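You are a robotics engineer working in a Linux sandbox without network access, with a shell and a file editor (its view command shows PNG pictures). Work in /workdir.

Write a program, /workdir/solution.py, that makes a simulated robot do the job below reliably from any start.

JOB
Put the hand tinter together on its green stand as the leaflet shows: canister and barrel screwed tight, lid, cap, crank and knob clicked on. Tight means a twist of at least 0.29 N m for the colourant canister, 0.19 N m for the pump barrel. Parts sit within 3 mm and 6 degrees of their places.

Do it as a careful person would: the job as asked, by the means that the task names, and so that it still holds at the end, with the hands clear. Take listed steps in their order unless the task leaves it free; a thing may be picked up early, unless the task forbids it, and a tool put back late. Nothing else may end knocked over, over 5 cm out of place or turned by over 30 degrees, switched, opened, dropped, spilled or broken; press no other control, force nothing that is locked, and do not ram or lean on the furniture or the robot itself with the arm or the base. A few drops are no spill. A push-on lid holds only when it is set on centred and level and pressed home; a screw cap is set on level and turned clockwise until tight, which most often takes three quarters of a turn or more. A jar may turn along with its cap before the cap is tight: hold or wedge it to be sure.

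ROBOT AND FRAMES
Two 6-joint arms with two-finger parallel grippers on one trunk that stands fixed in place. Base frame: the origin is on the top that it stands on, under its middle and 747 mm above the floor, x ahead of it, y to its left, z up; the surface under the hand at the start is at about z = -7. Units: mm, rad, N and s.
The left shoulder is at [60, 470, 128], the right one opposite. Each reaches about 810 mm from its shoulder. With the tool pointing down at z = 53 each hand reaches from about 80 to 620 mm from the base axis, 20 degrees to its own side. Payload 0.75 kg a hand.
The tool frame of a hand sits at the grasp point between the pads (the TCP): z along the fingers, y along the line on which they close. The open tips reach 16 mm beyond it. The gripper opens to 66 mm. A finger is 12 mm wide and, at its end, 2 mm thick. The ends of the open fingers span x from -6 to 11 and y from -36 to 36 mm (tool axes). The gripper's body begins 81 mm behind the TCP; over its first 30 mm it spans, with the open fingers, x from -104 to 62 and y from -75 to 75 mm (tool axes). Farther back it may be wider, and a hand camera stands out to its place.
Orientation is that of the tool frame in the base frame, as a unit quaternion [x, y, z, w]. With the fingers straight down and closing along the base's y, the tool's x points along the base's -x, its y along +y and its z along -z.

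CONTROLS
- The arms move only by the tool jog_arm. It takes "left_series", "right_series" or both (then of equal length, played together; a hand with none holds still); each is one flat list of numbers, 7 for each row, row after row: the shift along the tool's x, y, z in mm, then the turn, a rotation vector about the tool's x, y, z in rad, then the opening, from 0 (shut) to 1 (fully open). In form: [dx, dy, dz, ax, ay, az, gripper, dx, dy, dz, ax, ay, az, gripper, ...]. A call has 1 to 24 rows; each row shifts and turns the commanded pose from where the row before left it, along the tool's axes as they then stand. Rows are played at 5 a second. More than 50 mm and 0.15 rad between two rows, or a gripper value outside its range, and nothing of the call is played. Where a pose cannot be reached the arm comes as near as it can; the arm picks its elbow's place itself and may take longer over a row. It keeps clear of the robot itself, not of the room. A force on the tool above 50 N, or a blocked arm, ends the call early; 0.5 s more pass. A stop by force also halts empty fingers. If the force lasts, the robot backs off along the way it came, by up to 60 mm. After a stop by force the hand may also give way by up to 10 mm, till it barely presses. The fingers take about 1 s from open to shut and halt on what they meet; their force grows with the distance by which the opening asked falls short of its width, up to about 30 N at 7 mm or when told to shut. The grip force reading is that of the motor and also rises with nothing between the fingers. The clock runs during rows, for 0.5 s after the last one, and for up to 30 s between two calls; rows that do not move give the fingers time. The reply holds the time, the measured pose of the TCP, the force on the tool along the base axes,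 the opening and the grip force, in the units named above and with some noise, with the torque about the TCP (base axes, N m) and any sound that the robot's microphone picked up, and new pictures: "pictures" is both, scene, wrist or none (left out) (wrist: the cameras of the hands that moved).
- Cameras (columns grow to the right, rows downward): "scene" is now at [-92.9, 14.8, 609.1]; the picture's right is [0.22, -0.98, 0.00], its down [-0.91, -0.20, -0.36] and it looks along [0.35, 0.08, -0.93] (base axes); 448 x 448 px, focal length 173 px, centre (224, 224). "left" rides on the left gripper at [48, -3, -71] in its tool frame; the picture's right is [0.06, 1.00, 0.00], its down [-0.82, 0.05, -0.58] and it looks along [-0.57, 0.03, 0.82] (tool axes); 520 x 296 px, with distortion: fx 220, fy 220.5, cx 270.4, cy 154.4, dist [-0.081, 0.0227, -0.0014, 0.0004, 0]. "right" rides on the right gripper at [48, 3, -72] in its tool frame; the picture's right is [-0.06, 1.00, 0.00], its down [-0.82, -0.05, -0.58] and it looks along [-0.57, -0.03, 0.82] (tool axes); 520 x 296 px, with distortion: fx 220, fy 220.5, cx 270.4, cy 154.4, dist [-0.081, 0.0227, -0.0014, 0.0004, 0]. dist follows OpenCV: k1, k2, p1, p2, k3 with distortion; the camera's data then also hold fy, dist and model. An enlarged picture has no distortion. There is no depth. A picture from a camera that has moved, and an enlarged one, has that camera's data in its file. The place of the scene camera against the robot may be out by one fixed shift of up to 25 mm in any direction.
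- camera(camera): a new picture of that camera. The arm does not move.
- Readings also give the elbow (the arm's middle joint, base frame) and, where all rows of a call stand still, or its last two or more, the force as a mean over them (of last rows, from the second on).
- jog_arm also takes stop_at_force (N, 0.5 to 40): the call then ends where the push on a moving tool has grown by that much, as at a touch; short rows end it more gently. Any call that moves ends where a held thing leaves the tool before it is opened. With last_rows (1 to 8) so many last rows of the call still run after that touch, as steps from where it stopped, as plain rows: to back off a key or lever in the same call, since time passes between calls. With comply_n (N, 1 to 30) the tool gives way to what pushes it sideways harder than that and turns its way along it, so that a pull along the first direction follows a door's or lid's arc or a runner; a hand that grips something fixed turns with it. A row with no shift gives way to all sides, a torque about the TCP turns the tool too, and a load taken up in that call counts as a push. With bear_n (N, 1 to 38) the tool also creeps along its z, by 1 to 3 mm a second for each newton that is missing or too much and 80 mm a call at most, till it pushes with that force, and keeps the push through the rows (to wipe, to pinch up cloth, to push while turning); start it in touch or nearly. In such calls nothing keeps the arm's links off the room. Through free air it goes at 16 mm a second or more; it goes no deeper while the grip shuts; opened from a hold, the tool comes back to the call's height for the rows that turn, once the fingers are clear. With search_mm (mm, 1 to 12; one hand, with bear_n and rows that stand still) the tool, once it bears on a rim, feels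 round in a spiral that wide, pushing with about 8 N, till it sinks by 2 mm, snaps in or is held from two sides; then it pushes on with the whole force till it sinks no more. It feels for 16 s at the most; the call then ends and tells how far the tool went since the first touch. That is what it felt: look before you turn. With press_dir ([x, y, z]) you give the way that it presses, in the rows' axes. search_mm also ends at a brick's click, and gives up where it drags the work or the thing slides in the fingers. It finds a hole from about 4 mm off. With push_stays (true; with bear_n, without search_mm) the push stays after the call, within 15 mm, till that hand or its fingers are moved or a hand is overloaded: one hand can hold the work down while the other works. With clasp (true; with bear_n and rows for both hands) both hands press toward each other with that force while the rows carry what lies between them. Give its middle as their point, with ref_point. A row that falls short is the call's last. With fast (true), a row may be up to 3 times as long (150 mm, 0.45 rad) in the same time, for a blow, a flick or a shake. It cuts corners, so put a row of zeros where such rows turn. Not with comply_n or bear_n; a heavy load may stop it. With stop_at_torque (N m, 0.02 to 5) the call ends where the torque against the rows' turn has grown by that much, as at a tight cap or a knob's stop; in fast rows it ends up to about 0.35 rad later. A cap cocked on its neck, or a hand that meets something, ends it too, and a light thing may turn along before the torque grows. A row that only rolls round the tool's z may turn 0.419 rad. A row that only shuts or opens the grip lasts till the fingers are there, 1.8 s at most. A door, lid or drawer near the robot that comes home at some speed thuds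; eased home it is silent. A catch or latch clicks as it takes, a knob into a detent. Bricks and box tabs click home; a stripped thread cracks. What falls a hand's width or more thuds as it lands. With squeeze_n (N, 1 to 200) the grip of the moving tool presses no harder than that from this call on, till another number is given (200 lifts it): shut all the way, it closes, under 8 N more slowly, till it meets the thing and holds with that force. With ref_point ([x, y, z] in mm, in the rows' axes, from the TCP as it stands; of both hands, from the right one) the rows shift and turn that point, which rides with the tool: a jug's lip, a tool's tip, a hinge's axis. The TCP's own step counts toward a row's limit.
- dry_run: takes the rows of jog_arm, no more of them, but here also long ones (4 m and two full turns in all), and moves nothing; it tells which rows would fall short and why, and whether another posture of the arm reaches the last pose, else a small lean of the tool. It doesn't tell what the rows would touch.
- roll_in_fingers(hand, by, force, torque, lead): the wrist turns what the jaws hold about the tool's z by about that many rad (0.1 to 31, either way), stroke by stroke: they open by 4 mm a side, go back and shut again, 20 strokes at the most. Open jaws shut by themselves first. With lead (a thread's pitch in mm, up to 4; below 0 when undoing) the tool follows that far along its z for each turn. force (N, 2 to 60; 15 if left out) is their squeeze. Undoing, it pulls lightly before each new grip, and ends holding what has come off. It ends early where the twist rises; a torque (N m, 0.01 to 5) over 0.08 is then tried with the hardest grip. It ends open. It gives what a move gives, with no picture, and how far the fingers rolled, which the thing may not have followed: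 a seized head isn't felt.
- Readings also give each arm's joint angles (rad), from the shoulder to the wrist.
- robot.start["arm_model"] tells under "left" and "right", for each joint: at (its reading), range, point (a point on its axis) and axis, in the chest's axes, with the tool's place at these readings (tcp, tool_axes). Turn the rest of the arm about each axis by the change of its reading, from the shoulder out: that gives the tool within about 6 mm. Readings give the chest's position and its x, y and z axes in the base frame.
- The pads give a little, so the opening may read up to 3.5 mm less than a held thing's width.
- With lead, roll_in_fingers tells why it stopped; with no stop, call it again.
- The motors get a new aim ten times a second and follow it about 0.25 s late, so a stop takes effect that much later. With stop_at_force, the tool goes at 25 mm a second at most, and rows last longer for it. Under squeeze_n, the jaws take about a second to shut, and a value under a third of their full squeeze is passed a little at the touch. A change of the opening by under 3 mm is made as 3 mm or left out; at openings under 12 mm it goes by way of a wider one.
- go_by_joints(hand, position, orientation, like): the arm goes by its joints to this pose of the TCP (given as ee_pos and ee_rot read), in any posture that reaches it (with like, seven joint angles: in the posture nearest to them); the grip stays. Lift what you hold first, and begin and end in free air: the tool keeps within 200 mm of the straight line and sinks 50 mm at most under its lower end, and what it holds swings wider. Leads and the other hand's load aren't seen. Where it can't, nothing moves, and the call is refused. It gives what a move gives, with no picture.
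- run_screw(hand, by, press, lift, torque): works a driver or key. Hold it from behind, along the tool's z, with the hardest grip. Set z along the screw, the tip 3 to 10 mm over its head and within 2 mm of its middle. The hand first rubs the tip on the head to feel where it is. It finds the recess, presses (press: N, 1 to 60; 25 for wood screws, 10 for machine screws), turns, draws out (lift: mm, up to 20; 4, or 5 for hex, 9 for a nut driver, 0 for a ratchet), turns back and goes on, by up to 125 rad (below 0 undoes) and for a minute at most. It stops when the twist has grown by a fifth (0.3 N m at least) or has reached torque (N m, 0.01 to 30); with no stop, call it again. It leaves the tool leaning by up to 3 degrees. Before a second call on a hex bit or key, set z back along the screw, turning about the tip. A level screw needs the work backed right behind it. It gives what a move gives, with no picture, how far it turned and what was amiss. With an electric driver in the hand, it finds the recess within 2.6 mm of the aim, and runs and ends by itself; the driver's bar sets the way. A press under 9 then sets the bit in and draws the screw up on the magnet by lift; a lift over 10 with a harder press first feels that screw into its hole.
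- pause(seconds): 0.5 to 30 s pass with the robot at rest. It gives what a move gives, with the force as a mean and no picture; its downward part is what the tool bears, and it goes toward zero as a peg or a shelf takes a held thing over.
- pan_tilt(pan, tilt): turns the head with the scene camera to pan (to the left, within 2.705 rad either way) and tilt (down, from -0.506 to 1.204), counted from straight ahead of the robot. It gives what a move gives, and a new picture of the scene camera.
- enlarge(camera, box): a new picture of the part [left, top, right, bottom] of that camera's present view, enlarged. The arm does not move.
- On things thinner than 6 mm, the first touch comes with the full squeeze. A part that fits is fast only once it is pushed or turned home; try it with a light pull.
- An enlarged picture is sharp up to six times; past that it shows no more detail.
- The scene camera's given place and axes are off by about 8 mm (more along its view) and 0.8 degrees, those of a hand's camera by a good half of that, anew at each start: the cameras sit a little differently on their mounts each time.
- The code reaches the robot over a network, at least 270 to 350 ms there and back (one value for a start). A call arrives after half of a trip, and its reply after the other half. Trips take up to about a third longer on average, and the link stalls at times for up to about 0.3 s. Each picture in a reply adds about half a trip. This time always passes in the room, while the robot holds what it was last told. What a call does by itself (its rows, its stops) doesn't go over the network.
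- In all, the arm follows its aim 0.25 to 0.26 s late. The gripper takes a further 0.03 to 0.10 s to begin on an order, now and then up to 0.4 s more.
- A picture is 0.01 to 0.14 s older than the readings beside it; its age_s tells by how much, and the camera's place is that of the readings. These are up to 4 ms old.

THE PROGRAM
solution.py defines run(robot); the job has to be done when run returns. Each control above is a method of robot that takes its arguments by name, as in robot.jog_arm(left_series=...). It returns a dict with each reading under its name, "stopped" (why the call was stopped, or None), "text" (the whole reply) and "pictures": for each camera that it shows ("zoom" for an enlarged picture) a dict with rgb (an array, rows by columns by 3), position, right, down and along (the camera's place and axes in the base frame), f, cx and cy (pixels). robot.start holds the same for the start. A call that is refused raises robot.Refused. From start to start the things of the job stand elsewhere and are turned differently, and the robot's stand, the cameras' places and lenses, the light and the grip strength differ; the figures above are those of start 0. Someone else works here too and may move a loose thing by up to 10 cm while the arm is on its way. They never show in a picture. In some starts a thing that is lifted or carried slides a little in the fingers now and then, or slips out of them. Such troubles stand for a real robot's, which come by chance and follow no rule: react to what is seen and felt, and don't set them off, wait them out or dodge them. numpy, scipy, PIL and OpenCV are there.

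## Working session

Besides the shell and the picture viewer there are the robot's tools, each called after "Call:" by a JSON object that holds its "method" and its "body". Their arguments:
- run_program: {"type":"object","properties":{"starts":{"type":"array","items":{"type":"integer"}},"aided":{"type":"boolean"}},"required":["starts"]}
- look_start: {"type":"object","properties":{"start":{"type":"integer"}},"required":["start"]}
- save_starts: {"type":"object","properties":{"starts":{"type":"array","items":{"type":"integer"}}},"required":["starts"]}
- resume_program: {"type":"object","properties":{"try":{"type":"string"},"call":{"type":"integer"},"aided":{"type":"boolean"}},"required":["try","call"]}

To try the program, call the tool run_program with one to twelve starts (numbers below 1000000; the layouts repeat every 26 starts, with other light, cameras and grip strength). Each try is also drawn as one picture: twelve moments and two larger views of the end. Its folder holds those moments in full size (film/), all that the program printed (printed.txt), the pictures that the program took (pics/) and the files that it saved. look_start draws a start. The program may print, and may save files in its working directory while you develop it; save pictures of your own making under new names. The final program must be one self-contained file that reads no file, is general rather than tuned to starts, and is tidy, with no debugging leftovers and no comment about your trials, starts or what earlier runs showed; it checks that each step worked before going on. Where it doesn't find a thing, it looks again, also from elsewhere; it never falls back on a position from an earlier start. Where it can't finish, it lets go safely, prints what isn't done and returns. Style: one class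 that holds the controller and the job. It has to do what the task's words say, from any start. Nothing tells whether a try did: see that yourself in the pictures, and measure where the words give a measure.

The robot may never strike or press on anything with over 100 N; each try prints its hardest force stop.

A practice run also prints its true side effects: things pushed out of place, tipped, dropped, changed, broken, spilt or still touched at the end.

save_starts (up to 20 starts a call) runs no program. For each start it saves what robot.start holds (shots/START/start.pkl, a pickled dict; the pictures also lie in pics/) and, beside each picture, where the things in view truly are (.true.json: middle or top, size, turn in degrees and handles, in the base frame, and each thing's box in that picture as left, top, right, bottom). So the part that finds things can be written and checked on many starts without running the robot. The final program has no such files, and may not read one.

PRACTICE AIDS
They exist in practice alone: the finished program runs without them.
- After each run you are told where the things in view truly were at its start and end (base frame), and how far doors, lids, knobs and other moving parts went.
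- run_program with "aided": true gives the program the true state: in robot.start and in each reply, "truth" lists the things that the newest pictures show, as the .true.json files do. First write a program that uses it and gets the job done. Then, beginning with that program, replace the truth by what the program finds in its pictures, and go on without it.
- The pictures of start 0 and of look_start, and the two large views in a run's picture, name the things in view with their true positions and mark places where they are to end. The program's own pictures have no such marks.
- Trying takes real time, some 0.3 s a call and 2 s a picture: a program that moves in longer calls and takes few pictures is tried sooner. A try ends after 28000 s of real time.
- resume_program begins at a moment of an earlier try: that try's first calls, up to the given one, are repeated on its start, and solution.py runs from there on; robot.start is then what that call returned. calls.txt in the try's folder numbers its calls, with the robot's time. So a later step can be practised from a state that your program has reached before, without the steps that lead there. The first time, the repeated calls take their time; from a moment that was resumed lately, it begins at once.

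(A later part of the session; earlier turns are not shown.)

```bash
cd /workdir && ls && wc -l parts/*
```

```text
__pycache__
ba0.py
ba1.py
ba2.py
bad.sh
build.sh
cal.pkl
cal0.py
cal1.py
cal2.py
cal3.py
cal4.py
cmdq.py
crank0.py
det0.py
det1.py
dev.py
dims0.py
dims1.py
ed.py
err0.py
err1.py
exp1.py
exp1a.py
fing.py
fing2.py
fit0.py
gt.pkl
gt.py
gt2.py
mech.py
mont.py
parts
pics
proto.py
rd.py
runs
shots
show_gt.py
sol.py
solution.py
start0
t1.py
t2.py
t3.py
tr.sh
tracer.py
vis.py
wrapper.py
  182 parts/a_geometry.py
   97 parts/b_models.py
  140 parts/c_vision.py
  237 parts/d_search.py
  129 parts/e_arm.py
  263 parts/f_control.py
  242 parts/g_seeing.py
  470 parts/h_job.py
 1760 total
```

```bash
cd /workdir && cat parts/a_*.py parts/b_*.py
```

```text
"""Assemble the hand tinter on its stand, in the order of its leaflet.

Every thing is modelled as a few coloured convex solids. The same models serve
to find things in pictures, to measure them by their outlines, and to keep the
hands clear of them. Units are mm, rad, N and s.
"""
import re
from functools import lru_cache
from itertools import groupby, product
from types import SimpleNamespace as Record

import cv2
import numpy as np
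from numpy.linalg import inv, norm
from scipy.ndimage import gaussian_filter1d
from scipy.optimize import least_squares
from scipy.spatial import ConvexHull, cKDTree
from scipy.spatial.transform import Rotation

DEG = np.pi / 180
X, Y, Z = np.eye(3)


# ---------------------------------------------------------------- poses

def frame(rotation=np.eye(3), position=(0, 0, 0)):
    pose = np.eye(4)
    pose[:3, :3], pose[:3, 3] = rotation, position
    return pose


def shift(*position):
    return frame(position=position)


def turn(axis, angle):
    """The pose that turns about a unit axis through the origin; many angles give many poses."""
    x, y, z = axis
    k = np.array([[0, -z, y, 0], [z, 0, -x, 0], [-y, x, 0, 0], [0, 0, 0, 0]])
    angle = np.asarray(angle)[..., None, None]
    return np.eye(4) + np.sin(angle) * k + (1 - np.cos(angle)) * (k @ k)


def twist(vector):
    """The pose of six numbers: a shift and a rotation vector."""
    return frame(Rotation.from_rotvec(vector[3:]).as_matrix(), vector[:3])


def untwist(pose):
    return np.r_[pose[:3, 3], Rotation.from_matrix(pose[:3, :3]).as_rotvec()]


def apply(pose, points):
    return np.asarray(points) @ pose[:3, :3].T + pose[:3, 3]


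def unit(vector):
    return vector / np.maximum(norm(vector, axis=-1, keepdims=True), 1e-9)


def angle_between(a, b):
    return np.arccos(np.clip(((a[:3, :3] * b[:3, :3]).sum() - 1) / 2, -1, 1))


def between(start, end, step, angle=0.1):
    """Poses along a straight line, at most step and angle apart, without the first."""
    way, spin = end[:3, 3] - start[:3, 3], untwist(inv(start) @ end)[3:]
    shares = np.linspace(0, 1, int(max(norm(way) / step, norm(spin) / angle)) + 2)[1:]
    poses = start @ turn(unit(spin), norm(spin) * shares)
    poses[:, :3, 3] += shares[:, None] * way
    return poses


def pointing(heading, tilt=0.0, roll=0.0):
    """A tool that points down, raised by tilt toward heading, then rolled."""
    return turn(Z, heading) @ turn(Y, np.pi - tilt) @ turn(Z, roll)


# ---------------------------------------------------------------- solids

def solid(colour, points):
    hull = ConvexHull(points)
    corners = hull.points[hull.vertices]
    middle = (corners.min(0) + corners.max(0)) / 2
    return Record(colour=colour, corners=corners, middle=middle,
                  radius=norm(corners - middle, axis=1).max(),
                  planes=np.unique(hull.equations.round(5), axis=0))


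def turned(colour, *profile, x=0.0):
    """A solid of revolution from (radius, height) pairs."""
    angles = np.linspace(0, 2 * np.pi, 36, endpoint=False)
    return solid(colour, [(x + r * np.cos(a), r * np.sin(a), z)
                          for r, z in profile for a in angles])


def box(colour, xs, ys, zs, bevel=0.0):
    insets = bevel * (1 - np.eye(3))
    return solid(colour, [(x, y, z) for i, j, k in insets for x in (xs[0] + i, xs[1] - i)
                          for y in (ys[0] + j, ys[1] - j) for z in (zs[0] + k, zs[1] - k)])


def moved(solids, pose):
    return [solid(s.colour, apply(pose, s.corners)) for s in solids]


def body(solids, pose):
    return Record(solids=solids, pose=pose)


def opaque(thing):
    return body([s for s in thing.solids if s.colour != 'clear'], thing.pose)


def corners_of(solids):
    return np.vstack([s.corners for s in solids])


def middle_of(solids):
    corners = corners_of(solids)
    return (corners.min(0) + corners.max(0)) / 2


def size_of(solids):
    return norm(np.ptp(corners_of(solids), axis=0))


def cast(bodies, eye, rays, skip=None):
    """How far each ray runs to the first solid, and that solid's colour."""
    depth = np.full(len(rays), np.inf)
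    colour = np.full(len(rays), '', object)
    for b in bodies:
        start, ways = apply(inv(b.pose), eye), rays @ b.pose[:3, :3]
        for s in b.solids:
            gap = s.middle - start
            near = np.flatnonzero(gap @ gap - (ways @ gap) ** 2 < s.radius ** 2)
            if s is skip or not len(near):
                continue
            slope = ways[near] @ s.planes[:, :3].T + 1e-12
            run = -(s.planes[:, :3] @ start + s.planes[:, 3]) / slope
            enter = np.where(slope < 0, run, -np.inf).max(1)
            leave = np.where(slope > 0, run, np.inf).min(1)
            first = (0 < enter) & (enter < leave) & (enter < depth[near])
            depth[near[first]], colour[near[first]] = enter[first], s.colour
    return depth, colour


def clearance(balls, bodies, enough=25.0):
    """For each set of balls (x, y, z, radius), the least gap to some bodies."""
    points, radii = balls.reshape(-1, 4)[:, :3], balls.reshape(-1, 4)[:, 3]
    gaps = np.full(len(points), float(enough))
    if not len(points):
        return np.zeros(0)
    low, high = points.T - radii - enough, points.T + radii + enough
    least, most = low.min(1), high.max(1)
    for b in bodies:
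        for s in b.solids:
            corners = apply(b.pose, s.corners)
            first, last = corners.min(0), corners.max(0)
            if np.all(first < most) and np.all(last > least):
                near = np.flatnonzero(((first[:, None] < high) & (last[:, None] > low)).all(0))
                planes = s.planes @ inv(b.pose)
                outside = (points[near] @ planes[:, :3].T + planes[:, 3]).max(1)
                gaps[near] = np.minimum(gaps[near], outside - radii[near])
    return gaps.reshape(balls.shape[:-1]).min(-1)


def placed(poses, balls):
    """The same balls at each of many poses."""
    points = balls[:, :3] @ np.swapaxes(poses[..., :3, :3], -1, -2) + poses[..., None, :3, 3]
    return np.concatenate([points, np.broadcast_to(balls[:, 3:], points.shape[:-1] + (1,))], -1)


def skin(solids):
    """Small balls spread over some solids."""
    points = []
    for s in solids:
        corners = s.corners[::max(1, len(s.corners) // 30)]
        low, high = s.corners[:, 2].min(), s.corners[:, 2].max()
        points += [corners] + [corners[::2] * (1, 1, 0) + z * Z for z in np.arange(low + 14, high - 5, 14)]
    return np.c_[np.vstack(points), np.ones(sum(map(len, points)))]


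# ---------------------------------------------------------------- the things

# The stand's frame: on the table under the middle of the top plate, x toward the pump.
CANISTER_X, PUMP_X, DECK = -40.0, 45.0, 70.0
STAND = [box('green', (-90, 90), (-50, 60), (0, 6), 1.2), box('green', (-69.5, -5), (-20, 30), (3, 61), 1.5),
         box('green', (-85, 85), (-40, 40), (58, DECK), 1.5),
         turned('brass', (9, DECK), (9, 89.6), (8, 90.6), x=CANISTER_X),
         turned('brass', (9, DECK), (9, 80.5), (8, 81.5), x=PUMP_X)]
LEAFLET = [solid('white', [(x, y, z) for x, z in ((0, 0), (193, 0), (135, 265)) for y in (-210, 210)])]
RACK = [box('wood', (-90, 90), (-20, 20), (0, 20), 1)]
RACK_PLACES = {'paddle': shift(-65, 0, 4), 'plunger': shift(0, 0, 4)}
POLE = [turned('black', (56, -10), (56, 60)), turned('black', (40, 60), (40, 125)),
        solid('black', corners_of([turned('black', (22, 100), (22, 110)), turned('black', (18, 490), (18, 500), x=-120)]))]
ARM_FOOT = [box('black', (-215, 106), (-106, 106), (-12, 0)), box('black', (-200, 0), (-55, 55), (0, 70)),
            turned('black', (102, 0), (102, 22), (78, 30)), turned('black', (78, 0), (78, 80), (62, 160))]

SHAPES = {
    'seal': [turned('black', (18, 0), (19, 1), (19, 7), (18, 8))],
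    'canister': [turned('grey', (27, 0), (28, 1), (28, 35.5)), turned('clear', (28, 35.5), (28, 105))],
    'paddle': [turned('white', (4.5, 0), (6, 1.5), (6, 103)), turned('steel', (4, 103), (4, 112), (3, 113)),
               box('white', (-21, 21), (-1.5, 1.5), (27, 44)), box('white', (-21, 21), (-1.5, 1.5), (51.5, 68.5))],
    'lid': [turned('red', (23, 0), (24.5, 1.5), (24.5, 7)), turned('red', (28, 7), (29, 8), (29, 16), (28, 17))],
    'crank': [turned('black', (11, 0), (11, 15), (9, 17)), box('black', (0, 40), (-6, 6), (0, 5)),
              turned('black', (4.5, 5), (6, 12), (6, 23), (4, 27), x=35)],
    'valve': [turned('brass', (3.5, 0), (5, 1.5), (5, 13)), turned('brass', (8, 13), (8, 22.5), (6.5, 24))],
    'barrel': [turned('grey', (17, 0), (18, 1), (18, 30)), turned('clear', (15, 30), (15, 95))],
    'plunger': [turned('white', (10.5, 0), (11.5, 1), (11.5, 14)), turned('steel', (6, 14), (6, 96)),
                turned('steel', (4, 96), (4, 105), (3, 106))],
    'cap': [turned('blue', (10, 0), (11.5, 1.5), (11.5, 7)), turned('blue', (16, 7), (17, 8), (17, 16.3), (16, 17.3))],
    'collar': [turned('yellow', (11, 0), (12, 1), (12, 13), (11, 14))],
    'knob': [turned('red', (9, 0), (10, 1), (10, 12)), turned('red', (10, 12), (15, 15), (15, 23), (11, 26))],
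}


def resting(solids, tilt, roll=0, spin=0):
    """The pose in which solids, turned by so many degrees, touch the ground."""
    pose = turn(Y, tilt * DEG) @ turn(X, roll * DEG) @ turn(Z, spin * DEG)
    return shift(0, 0, -apply(pose, corners_of(solids))[:, 2].min()) @ pose


def kind_of(solids, colour, patch, usual, *attitudes, step=12, sweep=180):
    """What to look for: a patch of colour so many mm wide, the share of the outline
    that usually shows as an edge, and the ways in which the thing can rest."""
    is_round = np.ptp(corners_of(solids), axis=0)[:2].std() < 0.1
    rests = [resting(solids, *np.atleast_1d(a)) for a in attitudes]
    return Record(solids=solids, colour=colour, patch=patch, usual=usual, is_round=is_round,
                  rests=[turn(Z, yaw * DEG) @ rest for rest in rests
                         for yaw in ([0] if is_round and abs(rest[2, 2]) > 0.99 else range(-sweep, sweep, step))])


def rack_with(*names):
    showing = {'paddle': SHAPES['paddle'], 'plunger': [turned('white', (11, 16), (11, 16.2)), *SHAPES['plunger'][1:]]}
    return kind_of(RACK + [s for name in names for s in moved(showing[name], RACK_PLACES[name])],
                   'white', 25, 0.62, 0, step=4)


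STAND_KIND = kind_of(STAND, 'green', 80, 0.9, 0, step=6)
LEAFLET_KIND = kind_of(LEAFLET, 'white', 250, 0.8, 0, step=4, sweep=60)
RACK_KINDS = {names: rack_with(*names) for names in (('paddle', 'plunger'), ('plunger',), ('paddle',))}
KINDS = {
    'seal': kind_of(SHAPES['seal'], 'black', 36, 0.95, 0),
    'canister': kind_of(SHAPES['canister'], 'grey', 45, 0.6, 0, 90, 180, step=8),
    'paddle': kind_of(SHAPES['paddle'], 'white', 35, 0.7, (90, 0, 78), (90, 0, 102), step=8),
    'lid': kind_of(SHAPES['lid'], 'red', 50, 0.8, 0, 180),
    'crank': kind_of(SHAPES['crank'], 'black', 30, 0.8, 0, (8, 90), (8, -90)),
    'valve': kind_of(SHAPES['valve'], 'brass', 17, 0.9, 0, 90, 180, step=20),
    'barrel': kind_of(SHAPES['barrel'], 'grey', 32, 0.62, 0, 92.6, 180, step=8),
    'plunger': kind_of(SHAPES['plunger'], 'white', 20, 0.7, 0, 93.8, step=5),
    'cap': kind_of(SHAPES['cap'], 'blue', 30, 0.8, 0, 49, 90, 180, step=20),
    'collar': kind_of(SHAPES['collar'], 'yellow', 23, 0.9, 0, 90, step=20),
    'knob': kind_of(SHAPES['knob'], 'red', 28, 0.85, 0, 70, 90, 180, step=20),
}


def step_of(name, x, on, entry, caught, rest, home, torque=0.0, tips=0.0):
    """A step of the leaflet. The part goes at x, on the things named. By the height of its foot: it may
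    touch them from entry on, can be let go once it is caught, and comes to rest. Then it is screwed
    home with a torque, or pressed home with the fingertips so far apart."""
    return Record(name=name, x=x, on=on.split(), entry=entry, caught=caught, rest=rest, home=home,
                  torque=torque, tips=tips, height=corners_of(SHAPES[name])[:, 2].max())


STEPS = [
    step_of('seal', CANISTER_X, 'stand', 91, 89, 70, 70),
    step_of('canister', CANISTER_X, 'stand seal', 91, 89.5, 84, 78, torque=0.29),
    step_of('paddle', CANISTER_X, 'stand canister', 183, 100, 94, 94),
    step_of('lid', CANISTER_X, 'stand canister', 207, 180.5, 177.5, 176.5, tips=30),
    step_of('crank', CANISTER_X, 'lid', 207, 201.5, 198, 197, tips=11),
    step_of('valve', PUMP_X, 'stand', 82, 76, 71, 71),
    step_of('barrel', PUMP_X, 'stand', 95, 78.7, 76, 70, torque=0.19),
    step_of('plunger', PUMP_X, 'stand barrel', 165, 150, 98, 98),
    step_of('cap', PUMP_X, 'stand barrel', 204, 162.5, 159.5, 158.5, tips=22),
    step_of('collar', PUMP_X, 'lid cap', 204, 187, 176, 176),
    step_of('knob', PUMP_X, 'lid cap collar', 204, 198.5, 195, 194, tips=5),
]
SOFT = {'seal'}
```

```bash
cd /workdir && cat parts/c_*.py parts/d_*.py
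```

```text
# ---------------------------------------------------------------- pictures

def given_pose(picture):
    """The camera's pose as the robot states it."""
    u, _, v = np.linalg.svd(np.array([picture[k] for k in ('right', 'down', 'along')]).T)
    return frame(u @ v, picture['position'])


def make_view(picture, pose):
    rgb = picture['rgb']
    return Record(rgb=rgb, tone=16 * np.sqrt(rgb.astype(np.float32) + 4), pose=pose, maps={},
                  f=picture['f'], centre=np.array([picture['cx'], picture['cy']]) - 0.5,
                  size=np.array(rgb.shape[1::-1]), hidden_by=[])


def stitch(pictures):
    """One picture from overlapping enlargements of the same view."""
    f = max(p['f'] for p in pictures)
    corners = np.array([(np.array([(0, 0), p['rgb'].shape[1::-1]]) - (p['cx'], p['cy'])) * f / p['f'] for p in pictures])
    low, total = corners[:, 0].min(0), 0
    size = np.int32(corners[:, 1].max(0) - low).tolist()
    for p, corner in zip(pictures, corners[:, 0]):
        fade = np.outer(*(np.hanning(n) + 1e-3 for n in p['rgb'].shape[:2]))
        warp = np.c_[np.eye(2) * f / p['f'], corner - low + (f / p['f'] - 1) / 2]
        total = total + cv2.warpAffine(np.float32(np.dstack([p['rgb'] * fade[..., None], fade])), warp, size)
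    return {**pictures[0], 'rgb': np.uint8(total[..., :3] / (total[..., 3:] + 1e-12)), 'f': f, 'cx': -low[0], 'cy': -low[1]}


def project(view, points):
    p = apply(inv(view.pose), points)
    return p[..., :2] / np.maximum(p[..., 2:], 1.0) * view.f + view.centre


def rays_of(view, pixels):
    return unit(np.c_[(pixels - view.centre) / view.f, np.ones(len(pixels))] @ view.pose[:3, :3].T)


def pixels_per_mm(view, point):
    return view.f / max(apply(inv(view.pose), point)[2], 20.0)


def in_picture(view, pixels, margin=3):
    return np.all((pixels > margin) & (pixels < view.size - 1 - margin), axis=-1)


def outline(view, thing, others, step=4.0):
    """Points of a body's outline that show in a view, with outward normals."""
    eye, bodies = view.pose[:3, 3], [thing, *others, *view.hidden_by]
    points, normals, total = [np.zeros((0, 3))], [np.zeros((0, 2))], 0
    for s in thing.solids:
        flat = project(view, apply(thing.pose, s.corners))
        ring = cv2.convexHull(flat.astype(np.float32), returnPoints=False)[:, 0]
        side = flat[np.roll(ring, -1)] - flat[ring]
        ends = np.r_[0, np.cumsum(norm(side, axis=1))]
        at = np.arange(step / 2, ends[-1], max(step, ends[-1] / 400))
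        i = np.searchsorted(ends, at) - 1
        share = ((at - ends[i]) / (ends[i + 1] - ends[i]))[:, None]
        p = s.corners[ring[i]] * (1 - share) + s.corners[np.roll(ring, -1)[i]] * share
        n = unit(side[i, ::-1] * [1, -1])
        world = apply(thing.pose, p)
        pixels, far = project(view, world), norm(world - eye, axis=1)
        beyond = rays_of(view, pixels + 2 * n)
        depth, colour = cast([thing], eye, beyond, skip=s)
        own = (colour != s.colour) & (depth > far - 1.5)
        total += own.sum()
        own &= in_picture(view, pixels)
        for way in (beyond, rays_of(view, pixels - 2 * n)):
            depth, colour = cast(bodies[1:], eye, way[own])
            own[own] = (colour != s.colour) & (depth > far[own] - 1.5)
        points.append(p[own])
        normals.append(n[own])
    points = np.vstack(points)
    return Record(points=points, normals=np.vstack(normals), shown=len(points) / max(total, 1))


def find_edges(view, pixels, normals, reach):
    """Along each normal: the offset to the likeliest edge, and its strength."""
    step = 0.5 if reach < 8 else 1.0
    offsets = np.arange(-reach - 3, reach + 3.01, step)
    profile = 0
    for aside in (-1.5, 0, 1.5):
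        p = (pixels + aside * normals[:, ::-1] * [1, -1])[:, None] + normals[:, None] * offsets[:, None]
        profile = profile + cv2.remap(view.tone, p.astype(np.float32), None, cv2.INTER_LINEAR,
                                      borderMode=cv2.BORDER_REPLICATE) / 3
    slope = norm(gaussian_filter1d(profile, 1 / step, axis=1, order=1), axis=2) / step
    inner, at = slope[:, 1:-1], offsets[1:-1]
    peaks = (inner > slope[:, :-2]) & (inner >= slope[:, 2:]) & (abs(at) <= reach)
    merit = peaks * np.sqrt(inner) * np.exp(-0.5 * (at / reach) ** 2)
    best = merit.argmax(1)
    a, b, c = (slope[np.arange(len(best)), best + k] for k in range(3))
    return at[best] + step * (a - c) / (2 * np.minimum(a - 2 * b + c, -1e-6)), b * peaks.any(1)


def nudged(pose, pivot, change):
    """A pose, shifted and turned about a point by six numbers in world axes."""
    return shift(*pivot) @ twist(change) @ shift(*-pivot) @ pose


def refine(views, thing, others, spread, reach):
    """Fit a body's outline to the edges in some views.

    spread is how far each of the six freedoms may be off, reach how far (mm) the edges may be
    from where the present pose puts them. A seventh freedom takes up how blur swells an outline.
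    """
    pivot, change, pose = apply(thing.pose, middle_of(thing.solids)), np.zeros(7), thing.pose
    prior = np.diag(1 / np.square([*spread, max(0.12, 0.3 / pixels_per_mm(views[0], pivot))]))
    for share in (1, 0.7, 0.45, 0.25, 0.12, 0):
        matches = []
        for view in views:
            seen = outline(view, body(thing.solids, pose), others)
            if len(seen.points) < 8:
                continue
            scale = pixels_per_mm(view, pivot)
            width = max(2.5, 0.5 * scale, share * reach * scale)
            pixels = project(view, apply(pose, seen.points))
            offset, strength = find_edges(view, pixels, seen.normals, width)
            matches.append(Record(view=view, **vars(seen), strength=strength, width=width, scale=scale,
                                  targets=pixels + offset[:, None] * seen.normals))
        if not matches:
            return Record(solids=thing.solids, pose=thing.pose, support=0.0, shown=0.0, strain=0.0, matches=[])
        for _ in range(3):
            stiffness, pull = prior.copy(), -prior @ change
            for m in matches:
                world = apply(pose, m.points)
                pixels = project(m.view, world)
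                m.error = ((m.targets - pixels) * m.normals).sum(1) - change[6] * m.scale
                by_shift = np.stack([((project(m.view, world + 0.01 * a) - pixels) * m.normals).sum(1)
                                     for a in (X, Y, Z)], 1) / 0.01
                rate = np.c_[by_shift, np.cross(world - pivot - change[:3], by_shift), np.full(len(world), m.scale)]
                m.weight = np.minimum(m.strength / 6, 1) / (1 + (m.error / (0.3 * m.width)) ** 2) ** 2
                weight = m.weight * min(1, (10 + 30 * share) / len(world)) / (0.25 * m.width) ** 2
                stiffness += rate.T @ (rate * weight[:, None])
                pull += rate.T @ (m.error * weight)
            change = change + np.linalg.solve(stiffness, pull)
            pose = nudged(thing.pose, pivot, change[:6])
    agree = [np.clip(m.strength / 3 - 0.4, 0, 1) * np.exp(-(m.error / (0.45 * m.width)) ** 2) for m in matches]
    return Record(solids=thing.solids, pose=pose, support=np.concatenate(agree).mean(),
                  shown=max(m.shown for m in matches), strain=change @ prior @ change, matches=matches)


LOOK_ALIKE = [(('brass', 'yellow'), ('brass', 'yellow', 'wood', 'steel')), (('black',), ('green',)),
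              (('grey', 'white'), ('grey', 'white', 'black', 'clear', 'steel')), (('red',), ('wood',))]


def ramp(value, low, high):
    return np.clip((value - low) / (high - low), 0, 1)


def paint(view, bodies, shade):
    """A picture of the bodies, each solid filled with shade(solid), the nearest on top."""
    canvas = np.zeros(view.size[::-1], np.uint8)
    eye = view.pose[:3, 3]
    order = sorted(((norm(apply(b.pose, s.middle) - eye), i, j) for i, b in enumerate(bodies)
                    for j, s in enumerate(b.solids)), reverse=True)
    for _, i, j in order:
        s = bodies[i].solids[j]
        world = apply(bodies[i].pose, s.corners)
        if ((world - eye) @ view.pose[:3, 2]).max() > 1:
            flat = np.clip(project(view, world), -1e5, 1e5)
            cv2.fillConvexPoly(canvas, cv2.convexHull(np.int32(flat * 16)), shade(s), shift=4)
    return canvas


def colour_features(view):
    rgb = cv2.GaussianBlur(view.rgb.astype(np.float32), (0, 0), 0.8) + 4
    hue, saturation, value = cv2.split(cv2.cvtColor(rgb, cv2.COLOR_RGB2HSV))
    warmth = np.log((rgb[..., 0] + rgb[..., 1]) / 2 / rgb[..., 2])
    tint = np.log(rgb[..., 0] / rgb[..., 1])
    wood = (saturation > 0.15) & (value > 50) & (abs(hue - 35) < 35)
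    if wood.mean() < 0.05:
        wood = value > 0
    table = Record(**{k: np.median(a[wood]) for k, a in (('warmth', warmth), ('tint', tint), ('value', value))})
    return Record(hue=hue, saturation=saturation, bright=value / table.value, warmth=warmth, tint=tint, table=table)


def likeness(view, colour):
    """For each pixel, from 0 to 1: how much it looks like a colour rather than the table."""
    if 'features' not in view.maps:
        view.maps['features'] = colour_features(view)
    if colour not in view.maps:
        c = view.maps['features']

        def hue(middle, half):
            return ramp(abs((c.hue - middle + 180) % 360 - 180), half + 12, half)
        warm = c.warmth / max(c.table.warmth, 0.2)
        view.maps[colour] = np.float32({
            'green': lambda: hue(140, 35) * ramp(c.saturation, 0.08, 0.2),
            'teal': lambda: hue(188, 18) * ramp(c.saturation, 0.25, 0.4),
            'blue': lambda: hue(220, 22) * ramp(c.saturation, 0.25, 0.45),
            'red': lambda: hue(0, 22) * ramp(c.tint - c.table.tint, 0.25, 0.5),
            'yellow': lambda: hue(48, 16) * ramp(c.warmth - c.table.warmth, 0.2, 0.5),
            'brass': lambda: hue(44, 16) * ramp(c.warmth - c.table.warmth, 0.2, 0.5),
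            'black': lambda: ramp(c.bright, 0.55, 0.35) * ramp(c.saturation, 0.55, 0.35),
            'grey': lambda: ramp(warm, 0.5, 0.25) * ramp(c.saturation, 0.35, 0.25) * ramp(c.bright, 0.35, 0.5),
            'white': lambda: ramp(warm, 0.7, 0.4) * ramp(c.saturation, 0.35, 0.25) * ramp(c.bright, 0.6, 0.85),
        }[colour]())
    return view.maps[colour]


def part_of(view, low, high, scale):
    """The view of a rectangle of a picture, scaled."""
    size = np.maximum(np.int32((high - low) * scale), 2)
    warp = np.c_[np.eye(2) * scale, -low * scale]

    def cut(image):
        image = cv2.GaussianBlur(image, (0, 0), 0.4 / scale) if scale < 0.8 else image
        return cv2.warpAffine(image, warp, tuple(size.tolist()), borderMode=cv2.BORDER_CONSTANT)
    return Record(pose=view.pose, f=view.f * scale, centre=(view.centre - low) * scale, size=size, cut=cut)


def edge_field(image, floor):
    """Edges as two channels that agree where edges run the same way."""
    image = cv2.GaussianBlur(np.float32(image), (0, 0), 1.0)
    gx, gy = (np.atleast_3d(cv2.Sobel(image, cv2.CV_32F, *k)) / 8 for k in ((1, 0), (0, 1)))
    power = (gx * gx + gy * gy).sum(2)
    return np.dstack([(gx * gx - gy * gy).sum(2), 2 * (gx * gy).sum(2)]) / (power + floor ** 2)[..., None]


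def on_level(view, pixels, height):
    """Where the rays through some pixels meet a level plane."""
    eye, rays = view.pose[:3, 3], rays_of(view, np.atleast_2d(pixels))
    return eye + rays * ((height - eye[2]) / np.minimum(rays[:, 2], -1e-3))[:, None]


def spots(view, colour, size, level, free):
    """The pixels at the middle of patches of a colour, about size mm across, clearest first."""
    scale = pixels_per_mm(view, on_level(view, view.size / 2, level)[0])
    small = part_of(view, np.zeros(2), view.size, min(1.0, 8 / (size * scale)))
    width = size * scale * small.f / view.f
    patch = small.cut(likeness(view, colour) * free)
    merit = cv2.GaussianBlur(patch, (0, 0), 0.35 * width, borderType=cv2.BORDER_CONSTANT)
    merit -= 0.7 * cv2.GaussianBlur(patch, (0, 0), 1.2 * width, borderType=cv2.BORDER_CONSTANT)
    peaks = (merit == cv2.dilate(merit, np.ones((int(width) | 1,) * 2))) & (merit > 0.1)
    return np.argwhere(peaks)[np.argsort(-merit[peaks]), ::-1] * view.f / small.f


def guesses(view, kind, pixel, level, free, rounds=3):
    """The likeliest distinct poses of a thing that rests near a pixel."""
    span = 2 * norm(corners_of(kind.solids) - middle_of(kind.solids), axis=1).max()
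    scale = pixels_per_mm(view, on_level(view, pixel, level + kind.patch / 2)[0])
    small = part_of(view, pixel - 1.25 * span * scale, pixel + 1.25 * span * scale,
                    min(1.5, max(50 / span, 14 / kind.patch) / scale))
    unhidden = small.cut(free)
    field = np.dstack([small.cut((2 * likeness(view, kind.colour) - 1) * free),
                       edge_field(small.cut(view.tone), 2.0) * cv2.erode(unhidden, np.ones((5, 5)))[..., None]])
    key = middle_of([s for s in kind.solids if s.colour == kind.colour])
    found = []
    for rest in kind.rests:
        pose = shift(0, 0, level) @ rest
        height = apply(pose, key)[2]
        pose = shift(*on_level(view, pixel, height)[0] - apply(pose, key)) @ pose
        labels = paint(small, [body(kind.solids, pose)], lambda s: 200 if s.colour == kind.colour else 100)
        x, y, w, h = cv2.boundingRect(cv2.dilate(labels, np.ones((7, 7))))
        labels = labels[y:y + h, x:x + w]
        if labels.max(initial=0) < 200 or labels.min() == 200:
            continue
        edges = edge_field(labels, 15.0)
        template = np.dstack([(labels == 200) / (labels == 200).sum(), 1.5 * edges / norm(edges, axis=2).sum()])
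        _, merit, _, corner = cv2.minMaxLoc(cv2.matchTemplate(field, np.float32(template), cv2.TM_CCORR))
        place = on_level(view, pixel + (np.array(corner) - (x, y)) * view.f / small.f, height)[0]
        found.append((merit, shift(*place - apply(pose, key)) @ pose))
    distinct = []
    for _, pose in sorted(found, key=lambda g: -g[0]):
        if len(distinct) < 3 and all(angle_between(pose, other) > 25 * DEG for other in distinct):
            distinct.append(pose)
    better = project(view, apply(distinct[0], key)) if distinct else pixel
    if rounds > 1 and norm(better - pixel) > 0.025 * view.f:
        return guesses(view, kind, better, level, free, rounds - 1)
    return distinct


def unmasked(view, colour, others):
    """For each pixel: 0 where a known thing might be mistaken for the colour, else 1."""
    alike = next((group for group in LOOK_ALIKE if colour in group[0]), ((), ()))[1]
    masks = [body([s for s in b.solids if s.colour in (colour, *alike, 'teal') or b.solids is LEAFLET], b.pose)
             for b in others]
    mask = paint(view, masks + view.hidden_by, lambda s: 1)
    return np.float32(cv2.dilate(mask, np.ones((5, 5))) == 0) * (view.rgb.max(2) > 0)


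def contrast(view, thing, colour, others):
    """How much more the thing has its colour than what lies round it."""
    flat = project(view, apply(thing.pose, corners_of([s for s in thing.solids if s.colour == colour])))
    margin = 0.2 * np.ptp(flat, axis=0).mean()
    grid = np.meshgrid(*np.linspace(flat.min(0) - margin, flat.max(0) + margin, 28).T)
    pixels = np.stack(grid, -1).reshape(-1, 2)
    pixels = pixels[in_picture(view, pixels)]
    eye, rays = view.pose[:3, 3], rays_of(view, pixels)
    depth, own = cast([opaque(thing)], eye, rays)
    other, _ = cast([*map(opaque, others), *view.hidden_by], eye, rays)
    like = likeness(view, colour)[tuple(np.int32(pixels + 0.5).T[::-1])]
    inside, outside = like[(own == colour) & (depth < other)], like[np.isinf(cast([thing], eye, rays)[0]) & np.isinf(other)]
    return inside.sum() / (len(inside) + 5) - outside.sum() / (len(outside) + 5)


def rated(view, kind, fit, others):
    """The fit, with its middle and a rating that is near 1 where the thing truly is. Upside down is less likely."""
    fit.place = apply(fit.pose, middle_of(fit.solids))
    fit.rating = (fit.support / kind.usual * ramp(contrast(view, fit, kind.colour, others), 0, 0.65)
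                  * ramp(fit.shown, 0.05, 0.45) * (0.88 if fit.pose[2, 2] < -0.9 else 1))
    return fit


def best_of(fits):
    return max(fits, key=lambda fit: fit.rating * (1 + fit.shown), default=Record(rating=0.0, shown=0.0))


def sighting(view, kind, pixel, level, others, free, doubt):
    """The best fit of a thing that rests near a pixel, on a level known within doubt."""
    fits = []
    for pose in guesses(view, kind, pixel, level, free):
        reach = max(3.5, 0.1 * kind.patch, 3 / pixels_per_mm(view, pose[:3, 3]))
        spin = 0.001 if kind.is_round and abs(pose[2, 2]) > 0.99 else 0.15
        fit = refine([view], body(kind.solids, pose), others, [8 + doubt, 8 + doubt, doubt, 0.01, 0.01, spin], reach)
        fit.level = level
        fits.append(rated(view, kind, fit, others))
    return best_of(fits)


def levels_at(view, pixel, table, others):
    """The heights on which a thing at a pixel may rest: the table, or a flat top that is seen there."""
    eye, ray = view.pose[:3, 3], rays_of(view, pixel[None])
    depth, _ = cast([b for b in others if b.solids is STAND or b.solids is RACK], eye, ray)
    height = eye[2] + ray[0, 2] * depth[0] - table
    return [table] + [table + top for top in (6, 20, DECK) if abs(height - top) < 6]


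def sightings(view, kind, table, others, doubt, most=5):
    """The fits of a thing at the clearest patches of its colour on the table."""
    free = unmasked(view, kind.colour, others)
    pixels = [pixel for pixel in spots(view, kind.colour, kind.patch, table.height, free)
              if table.rim is None or inset(table, on_level(view, pixel, table.height + 20)[0]) > -25]
    return [sighting(view, kind, pixel, level, others, free, doubt)
            for pixel in pixels[:most] for level in levels_at(view, pixel, table.height, others)]


def inset(table, point):
    """How far a point lies inside the table's rim."""
    return cv2.pointPolygonTest(table.rim, (float(point[0]), float(point[1])), True)


def table_rim(view, height, near):
    """The outline of the table: the patch that has the colour of the ground round a point."""
    c = colour_features(view)
    ring = near * (1, 1, 0) + turned('', (150, height), (200, height + 1)).corners
    at = tuple(np.int32(np.clip(project(view, ring), 0, view.size - 1)).T[::-1])
    warmth, tint, bright = (np.median(a[at]) for a in (c.warmth, c.tint, c.bright))
    mask = (abs(c.warmth - warmth) < 0.06 + 0.2 * warmth) & (abs(c.tint - tint) < 0.1) & (c.bright > 0.5 * bright)
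    _, labels = cv2.connectedComponents(cv2.morphologyEx(np.uint8(mask), cv2.MORPH_OPEN, np.ones((5, 5))))
    pixels = np.argwhere(labels == np.bincount(labels[at], labels[at] > 0).argmax())[:, ::-1]
    return cv2.convexHull(np.float32(np.clip(on_level(view, pixels, height)[:, :2], -900, 900)))


def patches(view, colour, least):
    """The outlines of the patches of a colour that cover at least so many pixels."""
    mask = cv2.morphologyEx(np.uint8(likeness(view, colour) > 0.5), cv2.MORPH_CLOSE, np.ones((5, 5)))
    rings = cv2.findContours(mask, cv2.RETR_EXTERNAL, cv2.CHAIN_APPROX_SIMPLE)[0]
    return [ring for ring in rings if cv2.contourArea(ring) > least]


def leaflets(view, table, others):
    """The leaflets in a wide view. Their print is painted over, so that only their rims count."""
    rgb = cv2.fillPoly(view.rgb.copy(), patches(view, 'white', 400), (255, 255, 255))
    blank = make_view(dict(rgb=rgb, f=view.f, cx=view.centre[0] + 0.5, cy=view.centre[1] + 0.5), view.pose)
    return [fit for fit in sightings(blank, LEAFLET_KIND, table, others, 8, most=6)
            if fit.rating > 0.4 and abs(fit.place[:2]).max() < 850]


def heaps(view, table):
    """Bodies that enclose the heaps of cloth in a wide view."""
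    rims = [on_level(view, cv2.convexHull(ring)[:, 0], table) for ring in patches(view, 'teal', 300)]
    rims = [rim for rim in rims if np.ptp(rim, axis=0).max() < 600]
    nearer = [rim + (view.pose[:3, 3] - rim) * 40 / (view.pose[2, 3] - table) for rim in rims]
    return [body([solid('teal', np.vstack([rim, top, (top + top.mean(0)) / 2 + 75 * Z]))], np.eye(4))
            for rim, top in zip(rims, nearer)]
```

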